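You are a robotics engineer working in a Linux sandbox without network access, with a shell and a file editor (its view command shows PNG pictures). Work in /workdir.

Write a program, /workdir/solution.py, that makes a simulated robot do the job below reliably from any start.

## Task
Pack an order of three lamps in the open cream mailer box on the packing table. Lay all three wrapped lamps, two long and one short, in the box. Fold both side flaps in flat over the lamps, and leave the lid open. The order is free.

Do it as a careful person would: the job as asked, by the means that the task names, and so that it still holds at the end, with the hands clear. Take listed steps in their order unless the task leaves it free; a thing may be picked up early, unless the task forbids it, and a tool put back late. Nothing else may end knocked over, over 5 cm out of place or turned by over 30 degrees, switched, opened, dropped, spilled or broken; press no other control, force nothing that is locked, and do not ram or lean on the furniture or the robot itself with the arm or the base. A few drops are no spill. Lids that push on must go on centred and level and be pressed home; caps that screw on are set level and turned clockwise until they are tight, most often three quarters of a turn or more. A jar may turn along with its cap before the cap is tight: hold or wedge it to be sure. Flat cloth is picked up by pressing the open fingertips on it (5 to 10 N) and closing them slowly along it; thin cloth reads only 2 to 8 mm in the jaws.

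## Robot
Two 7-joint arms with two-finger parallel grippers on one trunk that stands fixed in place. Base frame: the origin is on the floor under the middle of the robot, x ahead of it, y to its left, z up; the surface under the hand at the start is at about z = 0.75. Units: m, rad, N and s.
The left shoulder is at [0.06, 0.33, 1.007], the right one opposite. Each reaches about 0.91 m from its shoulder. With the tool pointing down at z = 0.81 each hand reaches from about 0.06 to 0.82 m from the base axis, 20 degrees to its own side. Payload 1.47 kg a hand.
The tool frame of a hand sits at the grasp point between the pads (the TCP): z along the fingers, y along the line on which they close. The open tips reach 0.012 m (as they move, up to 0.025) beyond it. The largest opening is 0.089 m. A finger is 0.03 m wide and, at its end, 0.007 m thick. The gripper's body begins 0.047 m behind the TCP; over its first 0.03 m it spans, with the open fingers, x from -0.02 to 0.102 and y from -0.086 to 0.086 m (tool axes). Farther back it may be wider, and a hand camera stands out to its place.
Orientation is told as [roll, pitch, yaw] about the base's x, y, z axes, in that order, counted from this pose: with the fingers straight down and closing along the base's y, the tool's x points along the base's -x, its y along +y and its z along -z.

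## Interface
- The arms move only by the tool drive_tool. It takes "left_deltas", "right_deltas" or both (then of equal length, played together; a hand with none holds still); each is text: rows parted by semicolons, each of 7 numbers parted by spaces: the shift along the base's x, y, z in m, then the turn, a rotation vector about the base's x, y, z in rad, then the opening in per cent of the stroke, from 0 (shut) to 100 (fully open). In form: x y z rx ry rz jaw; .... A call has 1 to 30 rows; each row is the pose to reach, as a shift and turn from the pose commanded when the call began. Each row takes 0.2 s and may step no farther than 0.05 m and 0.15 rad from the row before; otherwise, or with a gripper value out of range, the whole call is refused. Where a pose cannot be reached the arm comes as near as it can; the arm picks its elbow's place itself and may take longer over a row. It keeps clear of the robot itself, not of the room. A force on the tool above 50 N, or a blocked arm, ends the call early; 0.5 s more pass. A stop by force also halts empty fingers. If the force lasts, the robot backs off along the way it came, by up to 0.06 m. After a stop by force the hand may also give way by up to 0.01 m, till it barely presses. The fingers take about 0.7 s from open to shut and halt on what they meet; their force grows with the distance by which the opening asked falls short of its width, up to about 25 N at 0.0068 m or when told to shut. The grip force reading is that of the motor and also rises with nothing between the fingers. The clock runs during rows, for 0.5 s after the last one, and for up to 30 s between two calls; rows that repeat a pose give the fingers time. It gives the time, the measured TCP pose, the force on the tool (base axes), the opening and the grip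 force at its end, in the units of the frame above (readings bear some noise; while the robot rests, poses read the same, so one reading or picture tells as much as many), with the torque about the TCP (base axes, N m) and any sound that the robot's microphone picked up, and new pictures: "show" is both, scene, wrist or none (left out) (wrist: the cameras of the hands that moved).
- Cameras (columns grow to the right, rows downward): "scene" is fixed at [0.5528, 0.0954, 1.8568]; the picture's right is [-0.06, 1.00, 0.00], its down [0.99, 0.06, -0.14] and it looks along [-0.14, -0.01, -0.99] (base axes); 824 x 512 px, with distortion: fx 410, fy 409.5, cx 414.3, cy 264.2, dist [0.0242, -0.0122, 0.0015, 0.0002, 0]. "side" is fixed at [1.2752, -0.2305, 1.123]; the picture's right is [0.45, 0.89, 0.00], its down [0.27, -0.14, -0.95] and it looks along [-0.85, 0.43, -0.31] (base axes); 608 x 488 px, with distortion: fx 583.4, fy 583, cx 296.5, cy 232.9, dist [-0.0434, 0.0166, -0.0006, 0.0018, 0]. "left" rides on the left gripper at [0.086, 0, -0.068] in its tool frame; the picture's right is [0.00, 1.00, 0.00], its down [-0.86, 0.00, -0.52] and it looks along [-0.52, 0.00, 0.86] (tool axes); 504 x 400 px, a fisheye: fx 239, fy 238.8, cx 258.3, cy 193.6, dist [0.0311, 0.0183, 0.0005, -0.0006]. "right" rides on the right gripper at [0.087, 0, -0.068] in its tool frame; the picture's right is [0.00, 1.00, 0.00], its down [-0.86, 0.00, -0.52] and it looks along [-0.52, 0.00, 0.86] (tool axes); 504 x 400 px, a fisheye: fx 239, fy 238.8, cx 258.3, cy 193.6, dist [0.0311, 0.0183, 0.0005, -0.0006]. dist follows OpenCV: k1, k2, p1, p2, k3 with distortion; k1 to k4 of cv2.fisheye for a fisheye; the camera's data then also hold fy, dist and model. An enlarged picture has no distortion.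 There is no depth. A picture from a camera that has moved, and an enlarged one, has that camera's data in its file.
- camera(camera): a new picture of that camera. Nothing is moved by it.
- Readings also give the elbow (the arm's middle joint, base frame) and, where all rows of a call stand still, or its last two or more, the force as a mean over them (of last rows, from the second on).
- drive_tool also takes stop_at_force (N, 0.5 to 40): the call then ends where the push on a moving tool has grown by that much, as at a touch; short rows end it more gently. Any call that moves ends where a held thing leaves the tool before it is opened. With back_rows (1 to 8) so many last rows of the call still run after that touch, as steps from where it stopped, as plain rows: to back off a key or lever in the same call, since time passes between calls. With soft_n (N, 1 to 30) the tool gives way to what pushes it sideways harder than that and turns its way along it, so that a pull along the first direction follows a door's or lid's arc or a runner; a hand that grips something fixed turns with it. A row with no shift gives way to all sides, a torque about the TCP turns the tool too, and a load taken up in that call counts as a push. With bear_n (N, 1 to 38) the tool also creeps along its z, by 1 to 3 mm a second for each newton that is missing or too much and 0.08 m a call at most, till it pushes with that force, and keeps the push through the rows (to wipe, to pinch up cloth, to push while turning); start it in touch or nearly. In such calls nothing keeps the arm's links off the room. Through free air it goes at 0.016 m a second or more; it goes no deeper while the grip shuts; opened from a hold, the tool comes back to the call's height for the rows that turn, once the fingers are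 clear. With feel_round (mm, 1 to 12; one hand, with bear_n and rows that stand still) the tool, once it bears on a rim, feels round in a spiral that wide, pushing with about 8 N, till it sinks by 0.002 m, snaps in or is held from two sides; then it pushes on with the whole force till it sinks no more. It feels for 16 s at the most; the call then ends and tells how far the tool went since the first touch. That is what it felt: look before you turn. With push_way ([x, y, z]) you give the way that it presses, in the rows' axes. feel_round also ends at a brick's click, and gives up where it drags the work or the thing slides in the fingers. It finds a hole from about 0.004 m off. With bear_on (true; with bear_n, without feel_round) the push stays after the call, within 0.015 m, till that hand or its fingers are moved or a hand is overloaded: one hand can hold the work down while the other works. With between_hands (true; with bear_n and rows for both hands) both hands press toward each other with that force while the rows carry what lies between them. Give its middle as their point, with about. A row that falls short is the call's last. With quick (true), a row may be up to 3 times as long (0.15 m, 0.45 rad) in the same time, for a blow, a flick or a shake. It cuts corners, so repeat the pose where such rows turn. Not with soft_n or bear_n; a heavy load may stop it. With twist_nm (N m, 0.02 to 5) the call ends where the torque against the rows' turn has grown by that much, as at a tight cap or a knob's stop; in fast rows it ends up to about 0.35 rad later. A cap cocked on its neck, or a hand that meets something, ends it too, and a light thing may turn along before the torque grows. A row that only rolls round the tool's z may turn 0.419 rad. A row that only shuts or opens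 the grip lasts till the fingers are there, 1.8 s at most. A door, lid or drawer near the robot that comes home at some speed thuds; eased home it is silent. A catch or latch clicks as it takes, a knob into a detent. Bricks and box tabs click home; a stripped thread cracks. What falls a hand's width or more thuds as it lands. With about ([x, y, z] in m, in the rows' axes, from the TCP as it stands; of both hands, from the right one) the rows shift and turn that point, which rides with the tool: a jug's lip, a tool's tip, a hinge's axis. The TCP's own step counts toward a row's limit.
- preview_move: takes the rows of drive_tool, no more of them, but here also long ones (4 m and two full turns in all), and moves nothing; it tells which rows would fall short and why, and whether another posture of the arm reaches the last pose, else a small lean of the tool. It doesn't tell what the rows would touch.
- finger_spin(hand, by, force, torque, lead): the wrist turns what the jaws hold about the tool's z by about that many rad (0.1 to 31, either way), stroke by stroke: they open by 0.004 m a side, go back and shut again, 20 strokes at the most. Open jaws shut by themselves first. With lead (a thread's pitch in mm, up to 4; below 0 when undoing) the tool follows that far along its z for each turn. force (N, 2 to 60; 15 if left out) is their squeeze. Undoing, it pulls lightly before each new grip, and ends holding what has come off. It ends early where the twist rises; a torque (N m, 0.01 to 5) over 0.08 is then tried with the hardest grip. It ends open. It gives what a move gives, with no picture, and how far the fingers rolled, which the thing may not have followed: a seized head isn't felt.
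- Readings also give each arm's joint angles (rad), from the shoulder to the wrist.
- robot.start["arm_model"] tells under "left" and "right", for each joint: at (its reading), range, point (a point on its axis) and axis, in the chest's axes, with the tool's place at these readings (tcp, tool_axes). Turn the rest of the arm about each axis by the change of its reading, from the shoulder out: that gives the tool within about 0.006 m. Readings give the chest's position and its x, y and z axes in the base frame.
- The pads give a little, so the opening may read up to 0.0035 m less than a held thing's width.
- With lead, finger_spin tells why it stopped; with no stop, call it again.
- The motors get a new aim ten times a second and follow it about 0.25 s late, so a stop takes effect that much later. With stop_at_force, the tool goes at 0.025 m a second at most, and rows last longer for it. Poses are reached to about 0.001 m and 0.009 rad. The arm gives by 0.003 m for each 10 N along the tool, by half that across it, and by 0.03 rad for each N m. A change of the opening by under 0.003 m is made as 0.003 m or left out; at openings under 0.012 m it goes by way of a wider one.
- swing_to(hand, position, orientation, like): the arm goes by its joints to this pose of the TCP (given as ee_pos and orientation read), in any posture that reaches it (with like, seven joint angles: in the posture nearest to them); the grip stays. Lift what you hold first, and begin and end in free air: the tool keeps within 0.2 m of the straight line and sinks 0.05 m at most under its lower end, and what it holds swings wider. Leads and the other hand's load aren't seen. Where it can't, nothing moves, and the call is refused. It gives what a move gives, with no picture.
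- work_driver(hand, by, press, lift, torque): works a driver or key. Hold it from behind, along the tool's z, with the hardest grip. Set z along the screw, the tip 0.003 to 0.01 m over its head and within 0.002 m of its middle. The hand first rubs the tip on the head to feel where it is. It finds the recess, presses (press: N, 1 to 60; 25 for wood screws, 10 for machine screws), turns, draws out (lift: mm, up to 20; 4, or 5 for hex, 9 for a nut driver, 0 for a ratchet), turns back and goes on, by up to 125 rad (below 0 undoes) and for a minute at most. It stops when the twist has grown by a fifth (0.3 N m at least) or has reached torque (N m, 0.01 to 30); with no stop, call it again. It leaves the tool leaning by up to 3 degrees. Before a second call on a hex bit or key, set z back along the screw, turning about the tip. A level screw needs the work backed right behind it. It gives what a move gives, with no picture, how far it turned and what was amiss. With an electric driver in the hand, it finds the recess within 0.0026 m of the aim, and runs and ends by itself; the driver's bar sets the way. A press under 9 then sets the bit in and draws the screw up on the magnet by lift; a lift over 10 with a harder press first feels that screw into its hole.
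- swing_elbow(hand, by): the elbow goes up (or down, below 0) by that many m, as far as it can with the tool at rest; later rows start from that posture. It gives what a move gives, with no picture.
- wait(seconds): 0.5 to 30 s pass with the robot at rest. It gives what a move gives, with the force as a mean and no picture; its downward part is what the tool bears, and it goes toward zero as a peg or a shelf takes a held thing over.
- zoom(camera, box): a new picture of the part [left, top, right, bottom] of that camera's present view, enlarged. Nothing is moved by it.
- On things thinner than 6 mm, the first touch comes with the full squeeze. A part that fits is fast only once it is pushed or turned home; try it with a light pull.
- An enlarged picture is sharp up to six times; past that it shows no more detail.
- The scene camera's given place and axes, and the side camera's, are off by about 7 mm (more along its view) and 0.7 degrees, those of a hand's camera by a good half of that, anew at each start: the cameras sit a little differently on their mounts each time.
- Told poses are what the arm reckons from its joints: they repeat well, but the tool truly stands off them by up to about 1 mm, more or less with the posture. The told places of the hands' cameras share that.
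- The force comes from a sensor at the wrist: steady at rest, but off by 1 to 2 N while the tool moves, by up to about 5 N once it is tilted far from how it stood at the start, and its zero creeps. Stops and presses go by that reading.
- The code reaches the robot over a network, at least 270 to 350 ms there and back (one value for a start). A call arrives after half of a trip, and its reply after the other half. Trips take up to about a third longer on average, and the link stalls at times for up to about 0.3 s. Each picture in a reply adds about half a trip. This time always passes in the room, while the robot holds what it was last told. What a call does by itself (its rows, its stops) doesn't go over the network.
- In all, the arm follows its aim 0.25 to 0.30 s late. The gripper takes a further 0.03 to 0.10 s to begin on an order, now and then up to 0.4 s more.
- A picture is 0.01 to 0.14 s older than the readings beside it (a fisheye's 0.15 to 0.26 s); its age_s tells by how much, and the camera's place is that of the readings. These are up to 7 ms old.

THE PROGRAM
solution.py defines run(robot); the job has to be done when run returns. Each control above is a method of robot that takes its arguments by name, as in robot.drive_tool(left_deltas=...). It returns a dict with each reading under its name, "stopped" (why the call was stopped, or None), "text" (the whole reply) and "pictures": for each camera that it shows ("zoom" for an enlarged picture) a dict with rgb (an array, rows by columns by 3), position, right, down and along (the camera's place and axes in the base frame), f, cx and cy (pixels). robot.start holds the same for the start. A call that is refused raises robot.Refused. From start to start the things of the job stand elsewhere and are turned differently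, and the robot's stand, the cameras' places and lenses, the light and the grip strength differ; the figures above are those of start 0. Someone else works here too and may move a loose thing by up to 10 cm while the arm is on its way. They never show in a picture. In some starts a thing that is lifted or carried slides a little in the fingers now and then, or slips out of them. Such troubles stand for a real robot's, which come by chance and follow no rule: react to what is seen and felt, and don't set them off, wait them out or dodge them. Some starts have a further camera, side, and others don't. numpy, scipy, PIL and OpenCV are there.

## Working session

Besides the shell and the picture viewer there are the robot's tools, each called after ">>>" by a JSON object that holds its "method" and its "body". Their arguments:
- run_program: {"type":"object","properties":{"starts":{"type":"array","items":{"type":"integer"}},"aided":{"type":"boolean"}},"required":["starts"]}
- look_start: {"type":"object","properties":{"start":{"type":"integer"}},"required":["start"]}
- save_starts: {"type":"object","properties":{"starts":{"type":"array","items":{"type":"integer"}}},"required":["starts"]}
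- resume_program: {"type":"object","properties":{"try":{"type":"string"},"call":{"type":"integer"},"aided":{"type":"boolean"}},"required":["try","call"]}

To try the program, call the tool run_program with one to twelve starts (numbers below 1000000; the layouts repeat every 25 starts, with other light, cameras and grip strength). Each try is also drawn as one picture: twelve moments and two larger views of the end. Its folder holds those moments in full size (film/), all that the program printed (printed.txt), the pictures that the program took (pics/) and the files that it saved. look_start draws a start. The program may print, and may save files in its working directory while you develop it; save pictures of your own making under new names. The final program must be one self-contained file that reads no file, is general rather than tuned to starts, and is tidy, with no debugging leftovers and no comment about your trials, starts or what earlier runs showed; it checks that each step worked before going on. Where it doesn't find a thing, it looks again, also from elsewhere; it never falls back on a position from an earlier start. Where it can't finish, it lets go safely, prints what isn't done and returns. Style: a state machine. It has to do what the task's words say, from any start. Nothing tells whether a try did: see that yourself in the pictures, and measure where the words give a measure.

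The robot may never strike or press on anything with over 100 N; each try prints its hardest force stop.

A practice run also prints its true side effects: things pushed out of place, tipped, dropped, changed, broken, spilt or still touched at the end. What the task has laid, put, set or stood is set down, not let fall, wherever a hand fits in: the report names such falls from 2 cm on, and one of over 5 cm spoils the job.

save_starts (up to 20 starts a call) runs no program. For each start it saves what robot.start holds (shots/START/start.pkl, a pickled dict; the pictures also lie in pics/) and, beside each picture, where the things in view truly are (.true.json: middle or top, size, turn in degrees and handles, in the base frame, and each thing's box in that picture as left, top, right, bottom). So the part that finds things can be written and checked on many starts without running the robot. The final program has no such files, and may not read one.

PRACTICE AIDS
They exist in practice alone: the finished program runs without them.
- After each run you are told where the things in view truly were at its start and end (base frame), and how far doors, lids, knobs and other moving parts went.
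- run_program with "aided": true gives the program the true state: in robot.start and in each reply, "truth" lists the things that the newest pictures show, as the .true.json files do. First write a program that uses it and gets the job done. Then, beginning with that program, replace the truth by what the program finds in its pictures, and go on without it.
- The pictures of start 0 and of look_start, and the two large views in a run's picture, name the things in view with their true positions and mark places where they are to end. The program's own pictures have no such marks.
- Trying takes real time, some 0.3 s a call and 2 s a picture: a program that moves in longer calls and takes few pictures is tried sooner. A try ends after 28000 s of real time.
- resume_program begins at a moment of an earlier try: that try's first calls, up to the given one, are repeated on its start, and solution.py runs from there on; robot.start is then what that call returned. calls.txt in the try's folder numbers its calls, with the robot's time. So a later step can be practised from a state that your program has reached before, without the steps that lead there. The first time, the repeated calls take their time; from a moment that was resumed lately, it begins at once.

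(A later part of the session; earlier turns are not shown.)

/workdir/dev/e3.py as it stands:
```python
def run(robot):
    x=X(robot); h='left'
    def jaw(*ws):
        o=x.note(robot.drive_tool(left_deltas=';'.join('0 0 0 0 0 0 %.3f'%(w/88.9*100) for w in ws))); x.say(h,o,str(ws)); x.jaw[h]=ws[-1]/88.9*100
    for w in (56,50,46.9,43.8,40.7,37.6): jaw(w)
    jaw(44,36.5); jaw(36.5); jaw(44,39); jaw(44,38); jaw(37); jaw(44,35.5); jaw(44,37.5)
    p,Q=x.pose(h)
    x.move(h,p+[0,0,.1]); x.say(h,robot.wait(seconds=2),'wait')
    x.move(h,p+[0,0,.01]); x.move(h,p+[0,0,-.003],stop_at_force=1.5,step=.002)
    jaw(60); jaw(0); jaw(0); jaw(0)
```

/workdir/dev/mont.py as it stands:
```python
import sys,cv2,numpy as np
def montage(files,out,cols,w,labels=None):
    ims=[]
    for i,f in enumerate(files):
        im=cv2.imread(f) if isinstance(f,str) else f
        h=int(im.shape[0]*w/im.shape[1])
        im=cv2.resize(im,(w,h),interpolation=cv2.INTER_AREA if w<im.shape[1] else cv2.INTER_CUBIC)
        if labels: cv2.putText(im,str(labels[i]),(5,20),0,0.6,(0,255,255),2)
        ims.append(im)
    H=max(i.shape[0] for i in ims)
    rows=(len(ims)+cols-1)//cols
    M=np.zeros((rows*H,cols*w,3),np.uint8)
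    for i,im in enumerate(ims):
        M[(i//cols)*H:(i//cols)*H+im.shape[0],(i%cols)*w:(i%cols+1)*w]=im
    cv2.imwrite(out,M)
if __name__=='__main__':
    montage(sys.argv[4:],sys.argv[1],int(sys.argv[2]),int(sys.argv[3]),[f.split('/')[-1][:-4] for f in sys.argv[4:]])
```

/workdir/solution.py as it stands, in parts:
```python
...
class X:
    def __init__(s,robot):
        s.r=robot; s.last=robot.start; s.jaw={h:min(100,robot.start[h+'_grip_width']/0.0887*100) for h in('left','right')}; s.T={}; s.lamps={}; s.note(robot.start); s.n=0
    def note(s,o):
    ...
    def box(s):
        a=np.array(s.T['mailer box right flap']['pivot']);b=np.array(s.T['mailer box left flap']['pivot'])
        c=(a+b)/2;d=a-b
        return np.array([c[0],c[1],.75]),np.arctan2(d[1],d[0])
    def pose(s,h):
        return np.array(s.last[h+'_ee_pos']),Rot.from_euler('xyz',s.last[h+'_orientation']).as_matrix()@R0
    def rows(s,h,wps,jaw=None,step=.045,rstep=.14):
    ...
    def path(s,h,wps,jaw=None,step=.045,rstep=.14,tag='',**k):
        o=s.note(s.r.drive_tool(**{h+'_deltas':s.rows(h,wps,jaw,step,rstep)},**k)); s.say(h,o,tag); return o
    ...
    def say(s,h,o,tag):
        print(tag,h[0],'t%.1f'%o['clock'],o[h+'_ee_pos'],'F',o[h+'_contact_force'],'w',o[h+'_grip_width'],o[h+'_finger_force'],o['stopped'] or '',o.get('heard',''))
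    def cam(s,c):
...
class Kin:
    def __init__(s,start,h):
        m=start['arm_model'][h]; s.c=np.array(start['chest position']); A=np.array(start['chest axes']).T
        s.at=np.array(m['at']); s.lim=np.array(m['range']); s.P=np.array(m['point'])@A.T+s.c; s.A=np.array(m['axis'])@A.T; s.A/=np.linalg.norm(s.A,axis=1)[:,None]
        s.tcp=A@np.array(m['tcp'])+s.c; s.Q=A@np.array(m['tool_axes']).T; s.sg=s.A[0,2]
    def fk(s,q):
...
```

View /workdir/dev/m.png

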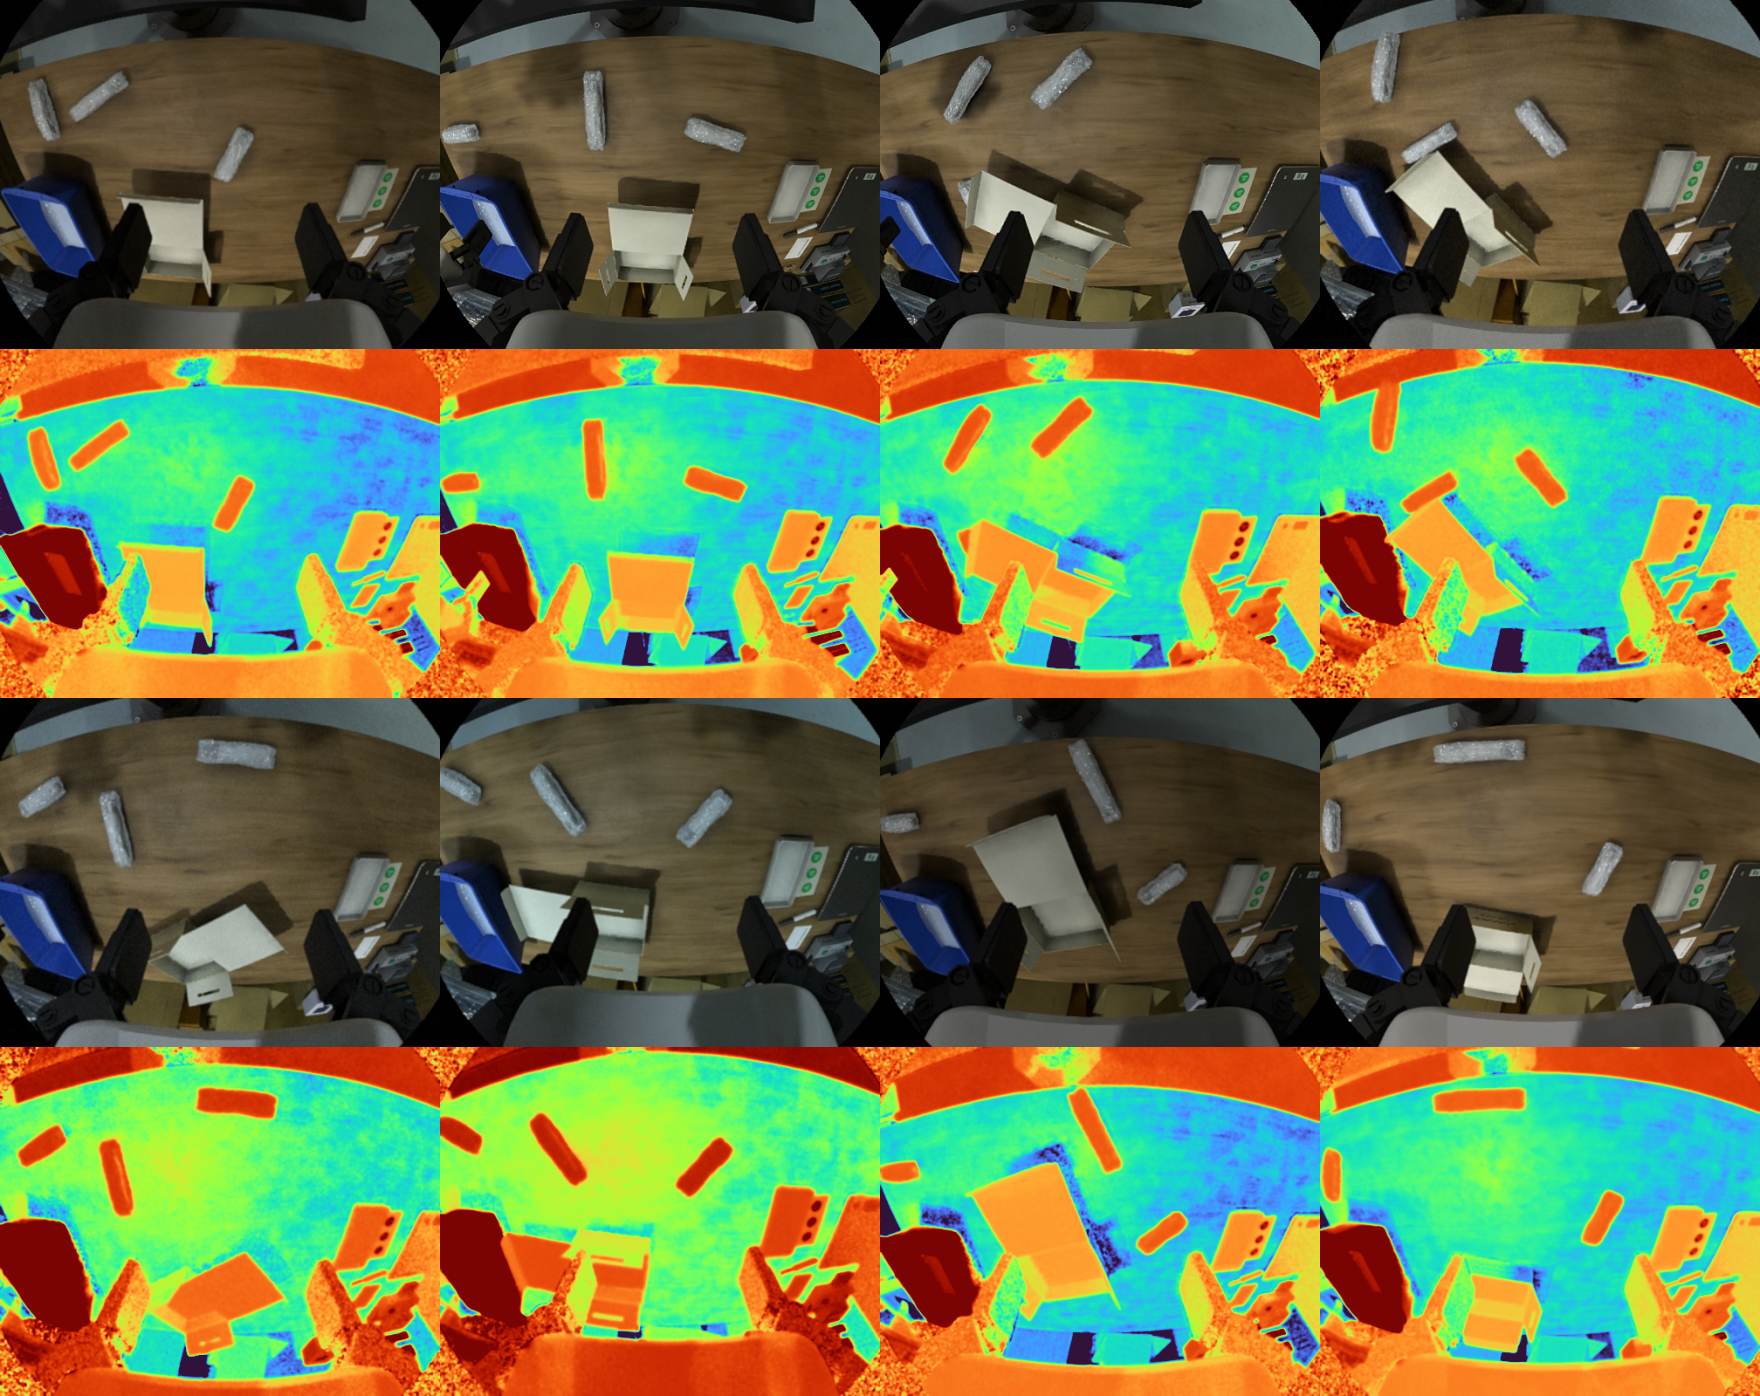

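```bash
mkdir -p /workdir/dev/src && cd /workdir/dev/src && cat > p1_base.py <<'E'
"""Pack three wrapped lamps in the mailer box and fold its side flaps in.

The hand cameras find the box, the lamps and the bin.  A small planner tests
hand poses against the arms' reach and against a block model of the scene, and
a state machine (class Packer) carries the steps out and checks each of them.
Units are m, rad and N.
"""
import itertools
from dataclasses import dataclass, replace

import cv2
import numpy as np
from scipy.optimize import least_squares
from scipy.spatial.transform import Rotation

TABLE = 0.75
TRAVEL = TABLE + 0.205          # TCP height at which a held lamp clears flaps and bin
UP = np.array([0.0, 0.0, 1.0])
STROKE = 0.0889
DEG = np.pi / 180


# --------------------------------------------------------------------------- geometry

def wrap(angle, period=2 * np.pi):
    return (angle + period / 2) % period - period / 2


def norm(vectors):
    return np.linalg.norm(vectors, axis=-1)


def unit(vectors):
    return vectors / np.maximum(norm(vectors), 1e-12)[..., None]


def dot(a, b):
    return np.sum(a * b, axis=-1)


def heading(angle):
    return np.stack([np.cos(angle), np.sin(angle), np.zeros_like(angle)], axis=-1)


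def rotation(rotvec):
    return Rotation.from_rotvec(rotvec).as_matrix()


def turn_between(start, end):
    return Rotation.from_matrix(end @ start.T).as_rotvec()


def about(axis, angle):
    """Rotation (or a stack of them) about the x, y or z axis, given as 0, 1 or 2."""
    return rotation(np.multiply.outer(angle, np.eye(3)[axis]))


def tool_axes(yaw, pitch=0.0, roll=0.0):
    """Fingers down and the camera toward `yaw`; pitch raises the camera, roll tips the jaws."""
    return about(2, yaw) @ about(0, roll) @ about(1, -pitch) @ np.diag([1.0, -1.0, -1.0])


def at_height(points, z):
    raised = np.array(points, dtype=float)
    raised[..., 2] = z
    return raised


def combinations(*choices):
    """All combinations of the choices, as one flat array for each of them."""
    return [grid.ravel() for grid in np.meshgrid(*choices, indexing="ij")]


@dataclass(frozen=True)
class Block:
    """An oriented cuboid; its axes are the columns of `axes`."""
    centre: np.ndarray
    axes: np.ndarray
    half: np.ndarray

    @staticmethod
    def spanning(x, y, z):
        spans = np.array([x, y, z], dtype=float)
        return Block(spans.mean(axis=1), np.eye(3), np.ptp(spans, axis=1) / 2)

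    def placed(self, origin, axes):
        return Block(origin + axes @ self.centre, axes @ self.axes, self.half)

    def grown(self, by):
        return replace(self, half=self.half + by)

    def corners(self):
        signs = np.array(list(itertools.product((-1, 1), repeat=3)))
        return self.centre + (signs * self.half) @ self.axes.T


def clearance(parts, origins, frames, obstacles, enough=0.04):
    """Least gap (up to `enough`) between the obstacles and a body in each of its poses."""
    origins, frames = np.reshape(origins, (-1, 3)), np.reshape(frames, (-1, 3, 3))
    frames = np.broadcast_to(frames, (len(origins), 3, 3))
    least = np.full(len(origins), enough)
    halves = np.array([part.half for part in parts])
    own_axes = np.array([part.axes for part in parts])
    centres = origins[:, None] + np.einsum("nij,kj->nki", frames, [part.centre for part in parts])
    for other in obstacles:
        offsets = (centres - other.centre) @ other.axes
        rough = norm(np.maximum(np.abs(offsets) - other.half, 0)) - norm(halves)
        pose, part = np.nonzero(rough < least[:, None])
        if len(pose):
            axes = other.axes.T @ frames[pose] @ own_axes[part]
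            np.minimum.at(least, pose, separation(offsets[pose, part], axes, halves[part], other.half))
    return least


def separation(offsets, axes, halves, other_half):
    """Separating-axis gap between oriented blocks and an upright one at the origin."""
    own = axes.transpose(0, 2, 1)
    crossed = np.cross(own[:, :, None], np.eye(3)).reshape(-1, 9, 3)
    crossed[norm(crossed) < 1e-6] = UP
    lines = np.concatenate([np.broadcast_to(np.eye(3), own.shape), own, unit(crossed)], axis=1)
    extent = dot(np.abs(lines @ axes), halves[:, None]) + np.abs(lines) @ other_half
    return (np.abs(dot(lines, offsets[:, None])) - extent).max(axis=1)


E
cat > p2_arm.py <<'E'
# --------------------------------------------------------------------------- the robot

class Setback(Exception):
    """A step did not go as planned; the state machine backs off and looks again."""


def tip_reach(opening):
    """How far the fingertips stand beyond the TCP; they ride on a swinging link."""
    return np.sqrt(0.055 ** 2 - (opening / 2 - 0.009) ** 2) - 0.030


def finger_blocks(opening):
    inner, tip = opening / 2, tip_reach(opening)
    elbow = np.interp(opening, [0, 0.044, 0.071, STROKE], [0.052, 0.072, 0.082, 0.086])
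    shapes = [(0.016, inner, inner + 0.007, tip - 0.043, tip),
              (0.009, inner, inner + 0.0135, tip - 0.043, tip - 0.009),
              (0.014, inner + 0.003, inner + 0.022, tip - 0.052, tip - 0.043),
              (0.014, inner + 0.003, inner + 0.034, tip - 0.062, tip - 0.051),
              (0.007, inner + 0.020, elbow, -0.085, tip - 0.060)]
    return [Block.spanning((-x, x), (side * y0, side * y1), (z0, z1))
            for x, y0, y1, z0, z1 in shapes for side in (1, -1)]


PALM = Block.spanning((-0.023, 0.023), (-0.053, 0.053), (-0.080, -0.047))
BEHIND_PALM = [Block.spanning((-0.057, 0.038), (-0.053, 0.053), (-0.160, -0.080)),     # housing
               Block.spanning((0.075, 0.111), (-0.013, 0.013), (-0.103, -0.064)),      # camera
               Block.spanning((0.036, 0.085), (-0.006, 0.006), (-0.130, -0.088)),      # its stalk
               Block.spanning((-0.045, 0.045), (-0.045, 0.045), (-0.280, -0.160))]     # wrist


def hand_blocks(opening):
    """The hand in its tool frame."""
    return finger_blocks(opening) + [PALM] + BEHIND_PALM


class Arm:
    """One arm: what it can reach, and its moves, each checked against the readings."""

    STRETCH_MARGIN = 0.012
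    REST_JOINTS = [0.0, -0.3, 0.0, 2.0, 0.0, 1.4, 0.0]

    def __init__(self, robot, name):
        self.robot, self.name = robot, name
        self.side = 1 if name == "left" else -1
        model = robot.start["arm_model"][name]
        joints = np.array(model["point"])
        self.shoulder = joints[1] + robot.start["chest position"]
        self.upper, self.fore = norm(joints[3] - joints[1]), norm(joints[4] - joints[3])
        self.crook = np.arccos(abs(unit(joints[4] - joints[3]) @ model["axis"][4]))
        to_tcp = np.array(model["tool_axes"]) @ (model["tcp"] - joints[4])
        self.hand_length, self.hand_offset = to_tcp[2], norm(to_tcp[:2])
        self.reply = robot.start
        self.point, self.axes = self.measured()
        self.jaw = self.width

    @property
    def width(self):
        return self.reply[self.name + "_grip_width"]

    @property
    def squeeze(self):
        return self.reply[self.name + "_finger_force"]

    def measured(self):
        turned = Rotation.from_euler("xyz", self.reply[self.name + "_orientation"]).as_matrix()
        return np.array(self.reply[self.name + "_ee_pos"]), turned @ np.diag([-1.0, 1.0, -1.0])

    def bearing(self, points):
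        away = points - self.shoulder
        return np.arctan2(away[..., 1], away[..., 0])

    def posture(self, points, frames):
        """For the elbow-up posture: whether each pose is well in reach, and the wrist's place."""
        along = frames[..., 2]
        flange = points - self.shoulder - self.hand_length * along
        forearm = flange * [1, 1, 0]
        outward = np.zeros_like(flange)
        for _ in range(5):
            outward = unit(outward + unit(forearm - dot(forearm, along)[..., None] * along))
            wrist = flange - self.hand_offset * outward
            span, radius = norm(wrist), norm(wrist[..., :2])
            cosine = (span ** 2 + self.fore ** 2 - self.upper ** 2) / (2 * span * self.fore)
            slope = np.arctan2(wrist[..., 2], radius) - np.arccos(np.clip(cosine, -1, 1)) - self.crook
            forearm = unit(wrist * [1, 1, 0]) * np.cos(slope)[..., None] + UP * np.sin(slope)[..., None]
        reached = ((span < self.upper + self.fore - self.STRETCH_MARGIN) & (radius > 0.15)
                   & (dot(forearm, outward) > 0.2)                      # wrist not straight
                   & (dot(frames[..., 0], outward) > np.cos(2.7)))      # last joint off its stops
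        return reached, wrist + self.shoulder

    def reaches(self, points, frames):
        return self.posture(points, frames)[0]

    def drive(self, poses, **options):
        """Play the poses as rows.  Returns False if a touch stopped the hand."""
        for first in range(0, len(poses), 30):
            batch = poses[first:first + 30]
            jaw = np.clip(100 * self.jaw / STROKE, 0, 100)
            rows = [[*(point - self.point), *turn_between(self.axes, axes), jaw] for point, axes in batch]
            text = "; ".join(" ".join(f"{value:.5f}" for value in row) for row in rows)
            self.reply = self.robot.drive_tool(**{self.name + "_deltas": text}, **options)
            if not self.arrived(*batch[-1]):
                if self.reply["stopped"] and "stop_at_force" in options:
                    return False
                raise Setback(self.reply["stopped"] or f"the {self.name} hand fell short")
        return True

    def arrived(self, point, axes):
        """Update the pose that the next rows count from, and tell whether the aim was met."""
        self.point, self.axes = self.measured()
        miss, twist = point - self.point, turn_between(self.axes, axes)
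        if self.reply["stopped"] or norm(miss) > 0.006 or norm(twist) > 0.04:
            return False
        self.point, self.axes = self.point + 0.75 * miss, rotation(0.75 * twist) @ self.axes
        return True

    def line(self, points, axes=None, step=0.04, **options):
        """Go straight through the points, turning to `axes` on the way to the first."""
        poses, last, last_axes = [], self.point, self.axes
        axes = self.axes if axes is None else axes
        for point in np.reshape(points, (-1, 3)):
            twist = turn_between(last_axes, axes)
            count = int(max(norm(point - last) / step, norm(twist) / 0.12)) + 1
            poses += [(last + share * (point - last), rotation(share * twist) @ last_axes)
                      for share in np.arange(1, count + 1) / count]
            last, last_axes = point, axes
        return self.drive(poses, **options)

    def feel(self, points, force=2.5, step=0.005):
        """Creep along a line.  Returns True if something was touched."""
        return not self.line(points, step=step, stop_at_force=force)

    def rise(self):
        if self.point[2] < TRAVEL - 0.004:
            self.line(at_height(self.point, TRAVEL))

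    def polar(self, point, axes):
        """A pose as seen from the shoulder: bearing, radius, height, lean (two parts) and spin."""
        bearing = self.bearing(point)
        local = about(2, -bearing) @ axes
        lean = unit(np.cross(-UP, local[:, 2])) * np.arccos(np.clip(-local[2, 2], -1, 1))
        upright = rotation(-lean) @ local
        return np.array([bearing, norm((point - self.shoulder)[:2]), point[2], lean[0], lean[1],
                         np.arctan2(upright[1, 0], upright[0, 0])])

    def travel(self, point, axes):
        """Cross the table above everything on it, round the shoulder and within the wrist's range."""
        self.rise()
        start, end = self.polar(self.point, self.axes), self.polar(point, axes)
        bearing, radius, z, lean_x, lean_y, spin = np.linspace(start, end, 400).T
        points = at_height(self.shoulder + radius[:, None] * heading(bearing), z)
        frames = about(2, bearing) @ rotation(np.c_[lean_x, lean_y, 0 * z]) @ tool_axes(spin)
        turns = Rotation.from_matrix(frames[1:] @ frames[:-1].transpose(0, 2, 1)).magnitude()
        rows = np.cumsum(np.maximum(norm(np.diff(points, axis=0)) / 0.04, turns / 0.12))
        count = int(rows[-1]) + 1
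        marks = [*(np.searchsorted(rows, np.arange(1, count) * rows[-1] / count) + 1), -1]
        self.drive([(points[i], frames[i]) for i in marks])

    def rest(self):
        """Swing into the elbow-up posture, straight ahead of the shoulder."""
        point = at_height(self.shoulder + [0.38, 0, 0], TABLE + 0.33)
        self.reply = self.robot.swing_to(hand=self.name, position=point.tolist(),
                                         orientation=[0.0, 0.0, np.pi], like=self.REST_JOINTS)
        if not self.arrived(point, tool_axes(0.0)):
            raise Setback(f"the {self.name} arm did not come to its rest pose")

    def park(self):
        """Go out of the other arm's way."""
        bearing = self.side * 40 * DEG
        point = at_height(self.shoulder + 0.38 * heading(bearing), TABLE + 0.38)
        if norm(point - self.point) > 0.02:
            self.travel(point, tool_axes(bearing))

    def set_jaw(self, opening):
        self.jaw = opening
        self.drive([(self.point, self.axes)])

    def grip(self, widest, narrowest, force=13.0):
        """Close step by step to a gentle squeeze: a full one can break a lamp."""
        stiffness = 2600.0
        for opening in np.arange(widest, narrowest - 0.008, -0.004):
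            self.set_jaw(opening)
            if self.squeeze > 3:
                if self.squeeze < force - 2:
                    wanted = opening - (force - self.squeeze) / stiffness
                    if opening - wanted < 0.0032:       # the jaws make no smaller step
                        self.set_jaw(opening + 0.0032)
                    self.set_jaw(wanted)
                break
        return self.holding()

    def holding(self):
        return self.width > 0.025 and self.squeeze > 2.5


E
cd /workdir && cat > dev/c1.py <<'E'
import pickle
def run(robot):
    A={n:Arm(robot,n) for n in('left','right')}; out=[]; T={}; lamps={}
    def note(o):
        for t in o.get('truth',[]):
            if 'lamp' in t['name']: lamps[round(max(t['size']),3)]=t
            elif 'top' not in t: T[t['name']]=t
    note(robot.start)
    for n,a in A.items(): out.append(('start',n,a.measured(),a.width,robot.start['pictures'][n]))
    def snap(a,tag):
        o=robot.camera(camera=a.name); note(o); out.append((tag,a.name,a.measured(),a.width,o['pictures'][a.name])); print(tag,a.name,a.reply[a.name+'_joint angles'])
    for n in('right','left'):
        a=A[n]; a.rest(); a.travel(np.array([.52,a.side*.25,1.10]),tool_axes(-a.side*np.pi/2,25*DEG))
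    for a in A.values(): snap(a,'survey')
    r=np.array(T['mailer box right flap']['pivot']);l=np.array(T['mailer box left flap']['pivot']); c=(r+l)/2; th=np.arctan2(*(r-l)[1::-1])
    tgt=c+0.05*heading(th+np.pi/2)
    for n,o in(('right','left'),('left','right')):
        a=A[n]; A[o].park()
        for spin in(-a.side*80*DEG,a.side*80*DEG):
            b=a.bearing(tgt)
            for lean in np.arange(0,60,5)*DEG:
                Q=rotation(lean*heading(b-np.pi/2))@tool_axes(b+spin,20*DEG)
                p=tgt-Q@(np.array([.086,0,-.068])+.3*np.array([-.34,0,.94]))
                if a.reaches(p,Q): break
            a.travel(p,Q); snap(a,'close')
    pickle.dump((out,T,lamps),open('data.pkl','wb'))
E
cat dev/src/p1_base.py dev/src/p2_arm.py dev/c1.py > solution.py
```

```text
(no output)
```

>>> {"method": "run_program", "body": {"starts": [4,5,7,16], "aided": true}}

```text
start 4: the program ran to its end; ended at 48 s after 16 calls; force stops 0; side effects: none; picture: runs/012_start4/film.png
truly, at the start (base frame, m): long wrapped lamp middle [0.379, 0.012, 0.771], turned -95.0 degrees; mailer box top [0.853, 0.097, 0.753], turned 85.0 degrees; long wrapped lamp middle [0.398, -0.414, 0.771], turned -1.0 degrees; short wrapped lamp middle [0.428, 0.259, 0.771], turned -17.0 degrees; mailer box right flap middle [0.861, 0.209, 0.843], turned to 110.0 degrees (shut 0.0, open 180.0); mailer box left flap middle [0.84, -0.015, 0.843], turned to 110.0 degrees (shut 0.0, open 180.0); mailer box tuck flap middle [0.581, 0.122, 0.824], turned to 68.0 degrees (shut 90.0, open 0.0); mailer box lid middle [0.674, 0.113, 0.81], turned to 180.9 degrees (shut 0.0, open 180.0); blue bin middle [0.699, -0.382, 0.815], turned -96.0 degrees
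truly, at the end (base frame, m): long wrapped lamp middle [0.379, 0.012, 0.771], turned -95.0 degrees; mailer box top [0.853, 0.097, 0.753], turned 85.0 degrees; long wrapped lamp middle [0.398, -0.414, 0.771], turned -1.0 degrees; short wrapped lamp middle [0.428, 0.259, 0.771], turned -17.0 degrees; mailer box right flap middle [0.861, 0.209, 0.843], turned to 110.0 degrees (shut 0.0, open 180.0); mailer box left flap middle [0.84, -0.015, 0.843], turned to 110.0 degrees (shut 0.0, open 180.0); mailer box lid middle [0.674, 0.113, 0.81], turned to 180.9 degrees (shut 0.0, open 180.0); mailer box tuck flap middle [0.581, 0.122, 0.824], turned to 68.0 degrees (shut 90.0, open 0.0); mailer box middle [0.853, 0.097, 0.78], turned 85.0 degrees
truly, parts that move: mailer box right flap turns from 0 (shut) to 180 (open) degrees: 110 at the start, 110 to 110 on the way, 110 at the end; mailer box left flap turns from 0 (shut) to 180 (open) degrees: 110 at the start, 110 to 110 on the way, 110 at the end; mailer box tuck flap turns from 90 (shut) to 0 (open) degrees: 68 at the start, 68 to 68 on the way, 68 at the end; mailer box lid turns from 0 (shut) to 180 (open) degrees: 180.9 at the start, 180.9 to 180.9 on the way, 180.9 at the end; parcel scale tare button slides from 0 (shut) to 2 (open) mm: -0 at the start, -0 to -0 on the way, -0 at the end
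survey left [0.18, -0.063, -0.216, 1.785, 0.428, 1.445, -1.665]
survey right [0.201, -0.063, -0.236, 1.785, 0.424, 1.442, -1.667]
close right [0.353, 0.789, -0.012, 1.007, 0.529, 0.979, -1.871]
close right [1.166, 0.965, -0.918, 1.026, 0.361, 0.935, 1.497]
close left [0.037, 0.717, 0.117, 1.03, 0.347, 1.169, -1.73]
close left [0.867, 0.803, -0.688, 1.042, 0.105, 1.14, 1.534]

start 5: the program ran to its end; ended at 48 s after 16 calls; force stops 0; side effects: none; picture: runs/012_start5/film.png
truly, at the start (base frame, m): long wrapped lamp middle [0.325, -0.007, 0.771], turned 42.0 degrees; mailer box top [0.706, 0.202, 0.753], turned 151.0 degrees; long wrapped lamp middle [0.625, -0.076, 0.771], turned 102.0 degrees; short wrapped lamp middle [0.322, 0.2, 0.771], turned 41.0 degrees; mailer box right flap middle [0.607, 0.255, 0.843], turned to 110.0 degrees (shut 0.0, open 180.0); mailer box left flap middle [0.803, 0.145, 0.843], turned to 110.0 degrees (shut 0.0, open 180.0); mailer box tuck flap middle [0.573, -0.037, 0.824], turned to 68.0 degrees (shut 90.0, open 0.0); mailer box lid middle [0.618, 0.045, 0.81], turned to 180.9 degrees (shut 0.0, open 180.0); blue bin middle [0.699, -0.332, 0.815], turned -96.0 degrees; large bubble wrap sheet middle [0.711, -0.334, 0.774], its own corners [[0.585, -0.223, 0.793], [0.556, -0.414, 0.786], [0.849, -0.444, 0.789], [0.859, -0.252, 0.789]], 89% lying open; small bubble wrap sheet middle [0.699, -0.333, 0.755], its own corners [[0.562, -0.235, 0.755], [0.547, -0.406, 0.755], [0.836, -0.432, 0.755], [0.851, -0.261, 0.755]], 100% lying open; small bubble wrap sheet middle [0.707, -0.332, 0.76], its own corners [[0.572, -0.231, 0.76], [0.554, -0.402, 0.76], [0.842, -0.433, 0.76], [0.86, -0.262, 0.76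]], 100% lying open; small bubble wrap sheet middle [0.717, -0.334, 0.765], its own corners [[0.581, -0.235, 0.765], [0.565, -0.406, 0.765], [0.853, -0.434, 0.764], [0.87, -0.262, 0.765]], 100% lying open
truly, at the end (base frame, m): long wrapped lamp middle [0.325, -0.007, 0.771], turned 42.0 degrees; mailer box top [0.706, 0.202, 0.753], turned 151.0 degrees; long wrapped lamp middle [0.625, -0.076, 0.771], turned 102.0 degrees; short wrapped lamp middle [0.322, 0.2, 0.771], turned 41.0 degrees; mailer box right flap middle [0.607, 0.255, 0.843], turned to 110.0 degrees (shut 0.0, open 180.0); mailer box left flap middle [0.803, 0.145, 0.843], turned to 110.0 degrees (shut 0.0, open 180.0); mailer box lid middle [0.618, 0.045, 0.81], turned to 180.9 degrees (shut 0.0, open 180.0); mailer box tuck flap middle [0.573, -0.037, 0.824], turned to 68.0 degrees (shut 90.0, open 0.0); mailer box middle [0.706, 0.202, 0.78], turned 151.0 degrees
truly, parts that move: mailer box right flap turns from 0 (shut) to 180 (open) degrees: 110 at the start, 110 to 110 on the way, 110 at the end; mailer box left flap turns from 0 (shut) to 180 (open) degrees: 110 at the start, 110 to 110 on the way, 110 at the end; mailer box tuck flap turns from 90 (shut) to 0 (open) degrees: 68 at the start, 68 to 68 on the way, 68 at the end; mailer box lid turns from 0 (shut) to 180 (open) degrees: 180.9 at the start, 180.9 to 180.9 on the way, 180.9 at the end
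survey left [0.194, -0.063, -0.227, 1.789, 0.426, 1.443, -1.67]
survey right [0.192, -0.063, -0.225, 1.785, 0.424, 1.443, -1.669]
close right [0.45, 0.782, 0.038, 0.918, 0.4, 1.215, -1.733]
close right [1.21, 0.881, -0.735, 0.927, 0.183, 1.185, 1.506]
close left [0.019, 0.614, 0.051, 1.086, 0.321, 1.464, -1.646]
close left [0.822, 0.658, -0.559, 1.115, -0.019, 1.415, 1.499]

start 7: the program ran to its end; ended at 50 s after 16 calls; force stops 0; side effects: none; picture: runs/012_start7/film.png
truly, at the start (base frame, m): long wrapped lamp middle [0.489, -0.033, 0.771], turned -157.0 degrees; mailer box top [0.764, 0.077, 0.753], turned 122.0 degrees; long wrapped lamp middle [0.303, -0.106, 0.771], turned 67.0 degrees; short wrapped lamp middle [0.459, 0.23, 0.771], turned -54.0 degrees; mailer box right flap middle [0.702, 0.171, 0.843], turned to 110.0 degrees (shut 0.0, open 180.0); mailer box left flap middle [0.822, -0.02, 0.843], turned to 110.0 degrees (shut 0.0, open 180.0); mailer box tuck flap middle [0.533, -0.07, 0.824], turned to 68.0 degrees (shut 90.0, open 0.0); mailer box lid middle [0.612, -0.019, 0.81], turned to 180.9 degrees (shut 0.0, open 180.0)
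truly, at the end (base frame, m): long wrapped lamp middle [0.489, -0.033, 0.771], turned -157.0 degrees; mailer box top [0.764, 0.077, 0.753], turned 122.0 degrees; long wrapped lamp middle [0.303, -0.106, 0.771], turned 67.0 degrees; short wrapped lamp middle [0.459, 0.23, 0.771], turned -54.0 degrees; mailer box right flap middle [0.702, 0.171, 0.843], turned to 110.0 degrees (shut 0.0, open 180.0); mailer box left flap middle [0.822, -0.02, 0.843], turned to 110.0 degrees (shut 0.0, open 180.0); mailer box lid middle [0.612, -0.019, 0.81], turned to 180.9 degrees (shut 0.0, open 180.0); mailer box tuck flap middle [0.533, -0.07, 0.824], turned to 68.0 degrees (shut 90.0, open 0.0); mailer box middle [0.764, 0.077, 0.78], turned 122.0 degrees; blue bin middle [0.699, -0.332, 0.815], turned -96.0 degrees; large bubble wrap sheet middle [0.711, -0.334, 0.774], its own corners [[0.585, -0.223, 0.793], [0.556, -0.414, 0.786], [0.849, -0.444, 0.789], [0.859, -0.252, 0.789]], 89% lying open; small bubble wrap sheet middle [0.707, -0.332, 0.76], its own corners [[0.572, -0.231, 0.76], [0.554, -0.402, 0.76], [0.842, -0.433, 0.76], [0.86, -0.262, 0.76]], 100% lying open; small bubble wrap sheet middle [0.717, -0.334, 0.765], its own corners [[0.581, -0.235, 0.765], [0.565, -0.406, 0.765], [0.853, -0.434, 0.764], [0.87, -0.262, 0.765]], 100% lying open; small bubble wrap sheet middle [0.699, -0.333, 0.755], its own corners [[0.562, -0.235, 0.755], [0.547, -0.406, 0.755], [0.836, -0.432, 0.755], [0.851, -0.261, 0.755]], 100% lying open
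truly, parts that move: mailer box right flap turns from 0 (shut) to 180 (open) degrees: 110 at the start, 110 to 110 on the way, 110 at the end; mailer box left flap turns from 0 (shut) to 180 (open) degrees: 110 at the start, 110 to 110 on the way, 110 at the end; mailer box tuck flap turns from 90 (shut) to 0 (open) degrees: 68 at the start, 68 to 68 on the way, 68 at the end; mailer box lid turns from 0 (shut) to 180 (open) degrees: 180.9 at the start, 180.9 to 180.9 on the way, 180.9 at the end
survey left [0.187, -0.063, -0.222, 1.789, 0.428, 1.442, -1.67]
survey right [0.178, -0.065, -0.213, 1.789, 0.424, 1.442, -1.67]
close right [0.335, 0.634, -0.023, 1.155, 0.454, 1.143, -1.789]
close right [1.206, 0.771, -0.819, 1.171, 0.176, 1.091, 1.497]
close left [0.106, 0.597, 0.133, 1.183, 0.328, 1.22, -1.707]
close left [0.965, 0.649, -0.567, 1.196, -0.04, 1.183, 1.567]

start 16: the program ran to its end; ended at 47 s after 16 calls; force stops 0; side effects: none; picture: runs/012_start16/film.png
truly, at the start (base frame, m): long wrapped lamp middle [0.405, -0.012, 0.771], turned 118.0 degrees; mailer box top [0.726, 0.061, 0.753], turned 171.0 degrees; long wrapped lamp middle [0.324, -0.296, 0.771], turned -34.0 degrees; short wrapped lamp middle [0.454, 0.281, 0.771], turned -130.0 degrees; mailer box right flap middle [0.614, 0.076, 0.843], turned to 110.0 degrees (shut 0.0, open 180.0); mailer box left flap middle [0.837, 0.041, 0.843], turned to 110.0 degrees (shut 0.0, open 180.0); mailer box tuck flap middle [0.685, -0.209, 0.824], turned to 68.0 degrees (shut 90.0, open 0.0); mailer box lid middle [0.698, -0.117, 0.81], turned to 180.9 degrees (shut 0.0, open 180.0)
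truly, at the end (base frame, m): long wrapped lamp middle [0.405, -0.012, 0.771], turned 118.0 degrees; mailer box top [0.726, 0.061, 0.753], turned 171.0 degrees; long wrapped lamp middle [0.324, -0.296, 0.771], turned -34.0 degrees; short wrapped lamp middle [0.454, 0.281, 0.771], turned -130.0 degrees; mailer box right flap middle [0.614, 0.076, 0.843], turned to 110.0 degrees (shut 0.0, open 180.0); mailer box left flap middle [0.837, 0.041, 0.843], turned to 110.0 degrees (shut 0.0, open 180.0); mailer box lid middle [0.698, -0.117, 0.81], turned to 180.9 degrees (shut 0.0, open 180.0); mailer box middle [0.726, 0.061, 0.78], turned 171.0 degrees; mailer box tuck flap middle [0.685, -0.209, 0.824], turned to 68.0 degrees (shut 90.0, open 0.0); blue bin middle [0.699, -0.382, 0.815], turned -96.0 degrees; large bubble wrap sheet middle [0.711, -0.384, 0.774], its own corners [[0.585, -0.273, 0.793], [0.556, -0.464, 0.786], [0.849, -0.494, 0.789], [0.859, -0.302, 0.789]], 89% lying open; small bubble wrap sheet middle [0.707, -0.382, 0.76], its own corners [[0.572, -0.281, 0.76], [0.554, -0.452, 0.76], [0.842, -0.483, 0.76], [0.86, -0.312, 0.76]], 100% lying open; small bubble wrap sheet middle [0.717, -0.384, 0.765], its own corners [[0.581, -0.285, 0.765], [0.565, -0.456, 0.765], [0.853, -0.484, 0.764], [0.87, -0.312, 0.765]], 100% lying open; small bubble wrap sheet middle [0.699, -0.383, 0.755], its own corners [[0.562, -0.285, 0.755], [0.547, -0.456, 0.755], [0.836, -0.482, 0.755], [0.851, -0.311, 0.755]], 100% lying open
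truly, parts that move: mailer box right flap turns from 0 (shut) to 180 (open) degrees: 110 at the start, 110 to 110 on the way, 110 at the end; mailer box left flap turns from 0 (shut) to 180 (open) degrees: 110 at the start, 110 to 110 on the way, 110 at the end; mailer box tuck flap turns from 90 (shut) to 0 (open) degrees: 68 at the start, 68 to 68 on the way, 68 at the end; mailer box lid turns from 0 (shut) to 180 (open) degrees: 180.9 at the start, 180.9 to 180.9 on the way, 180.9 at the end; parcel scale tare button slides from 0 (shut) to 2 (open) mm: -0 at the start, -0 to -0 on the way, -0 at the end
survey left [0.171, -0.061, -0.209, 1.784, 0.429, 1.449, -1.674]
survey right [0.197, -0.063, -0.232, 1.785, 0.426, 1.445, -1.667]
close right [0.309, 0.719, -0.065, 0.976, 0.443, 1.316, -1.728]
close right [1.082, 0.82, -0.777, 1.011, 0.187, 1.255, 1.464]
close left [0.14, 0.665, 0.176, 1.075, 0.286, 1.253, -1.674]
close left [0.979, 0.714, -0.559, 1.094, -0.019, 1.22, 1.555]
```

```bash
cd /workdir
python3 - <<'E'
import pickle,sys
sys.path.insert(0,'dev')
from mont import *
ims=[]
for s in (4,5,7):
    out,T,L=pickle.load(open(f'runs/012_start{s}/data.pkl','rb'))
    ims+=[o[4]['rgb'][...,::-1].copy() for o in out[2:]]
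montage(ims,'dev/m.png',6,330)
E
```

```text
(no output)
```

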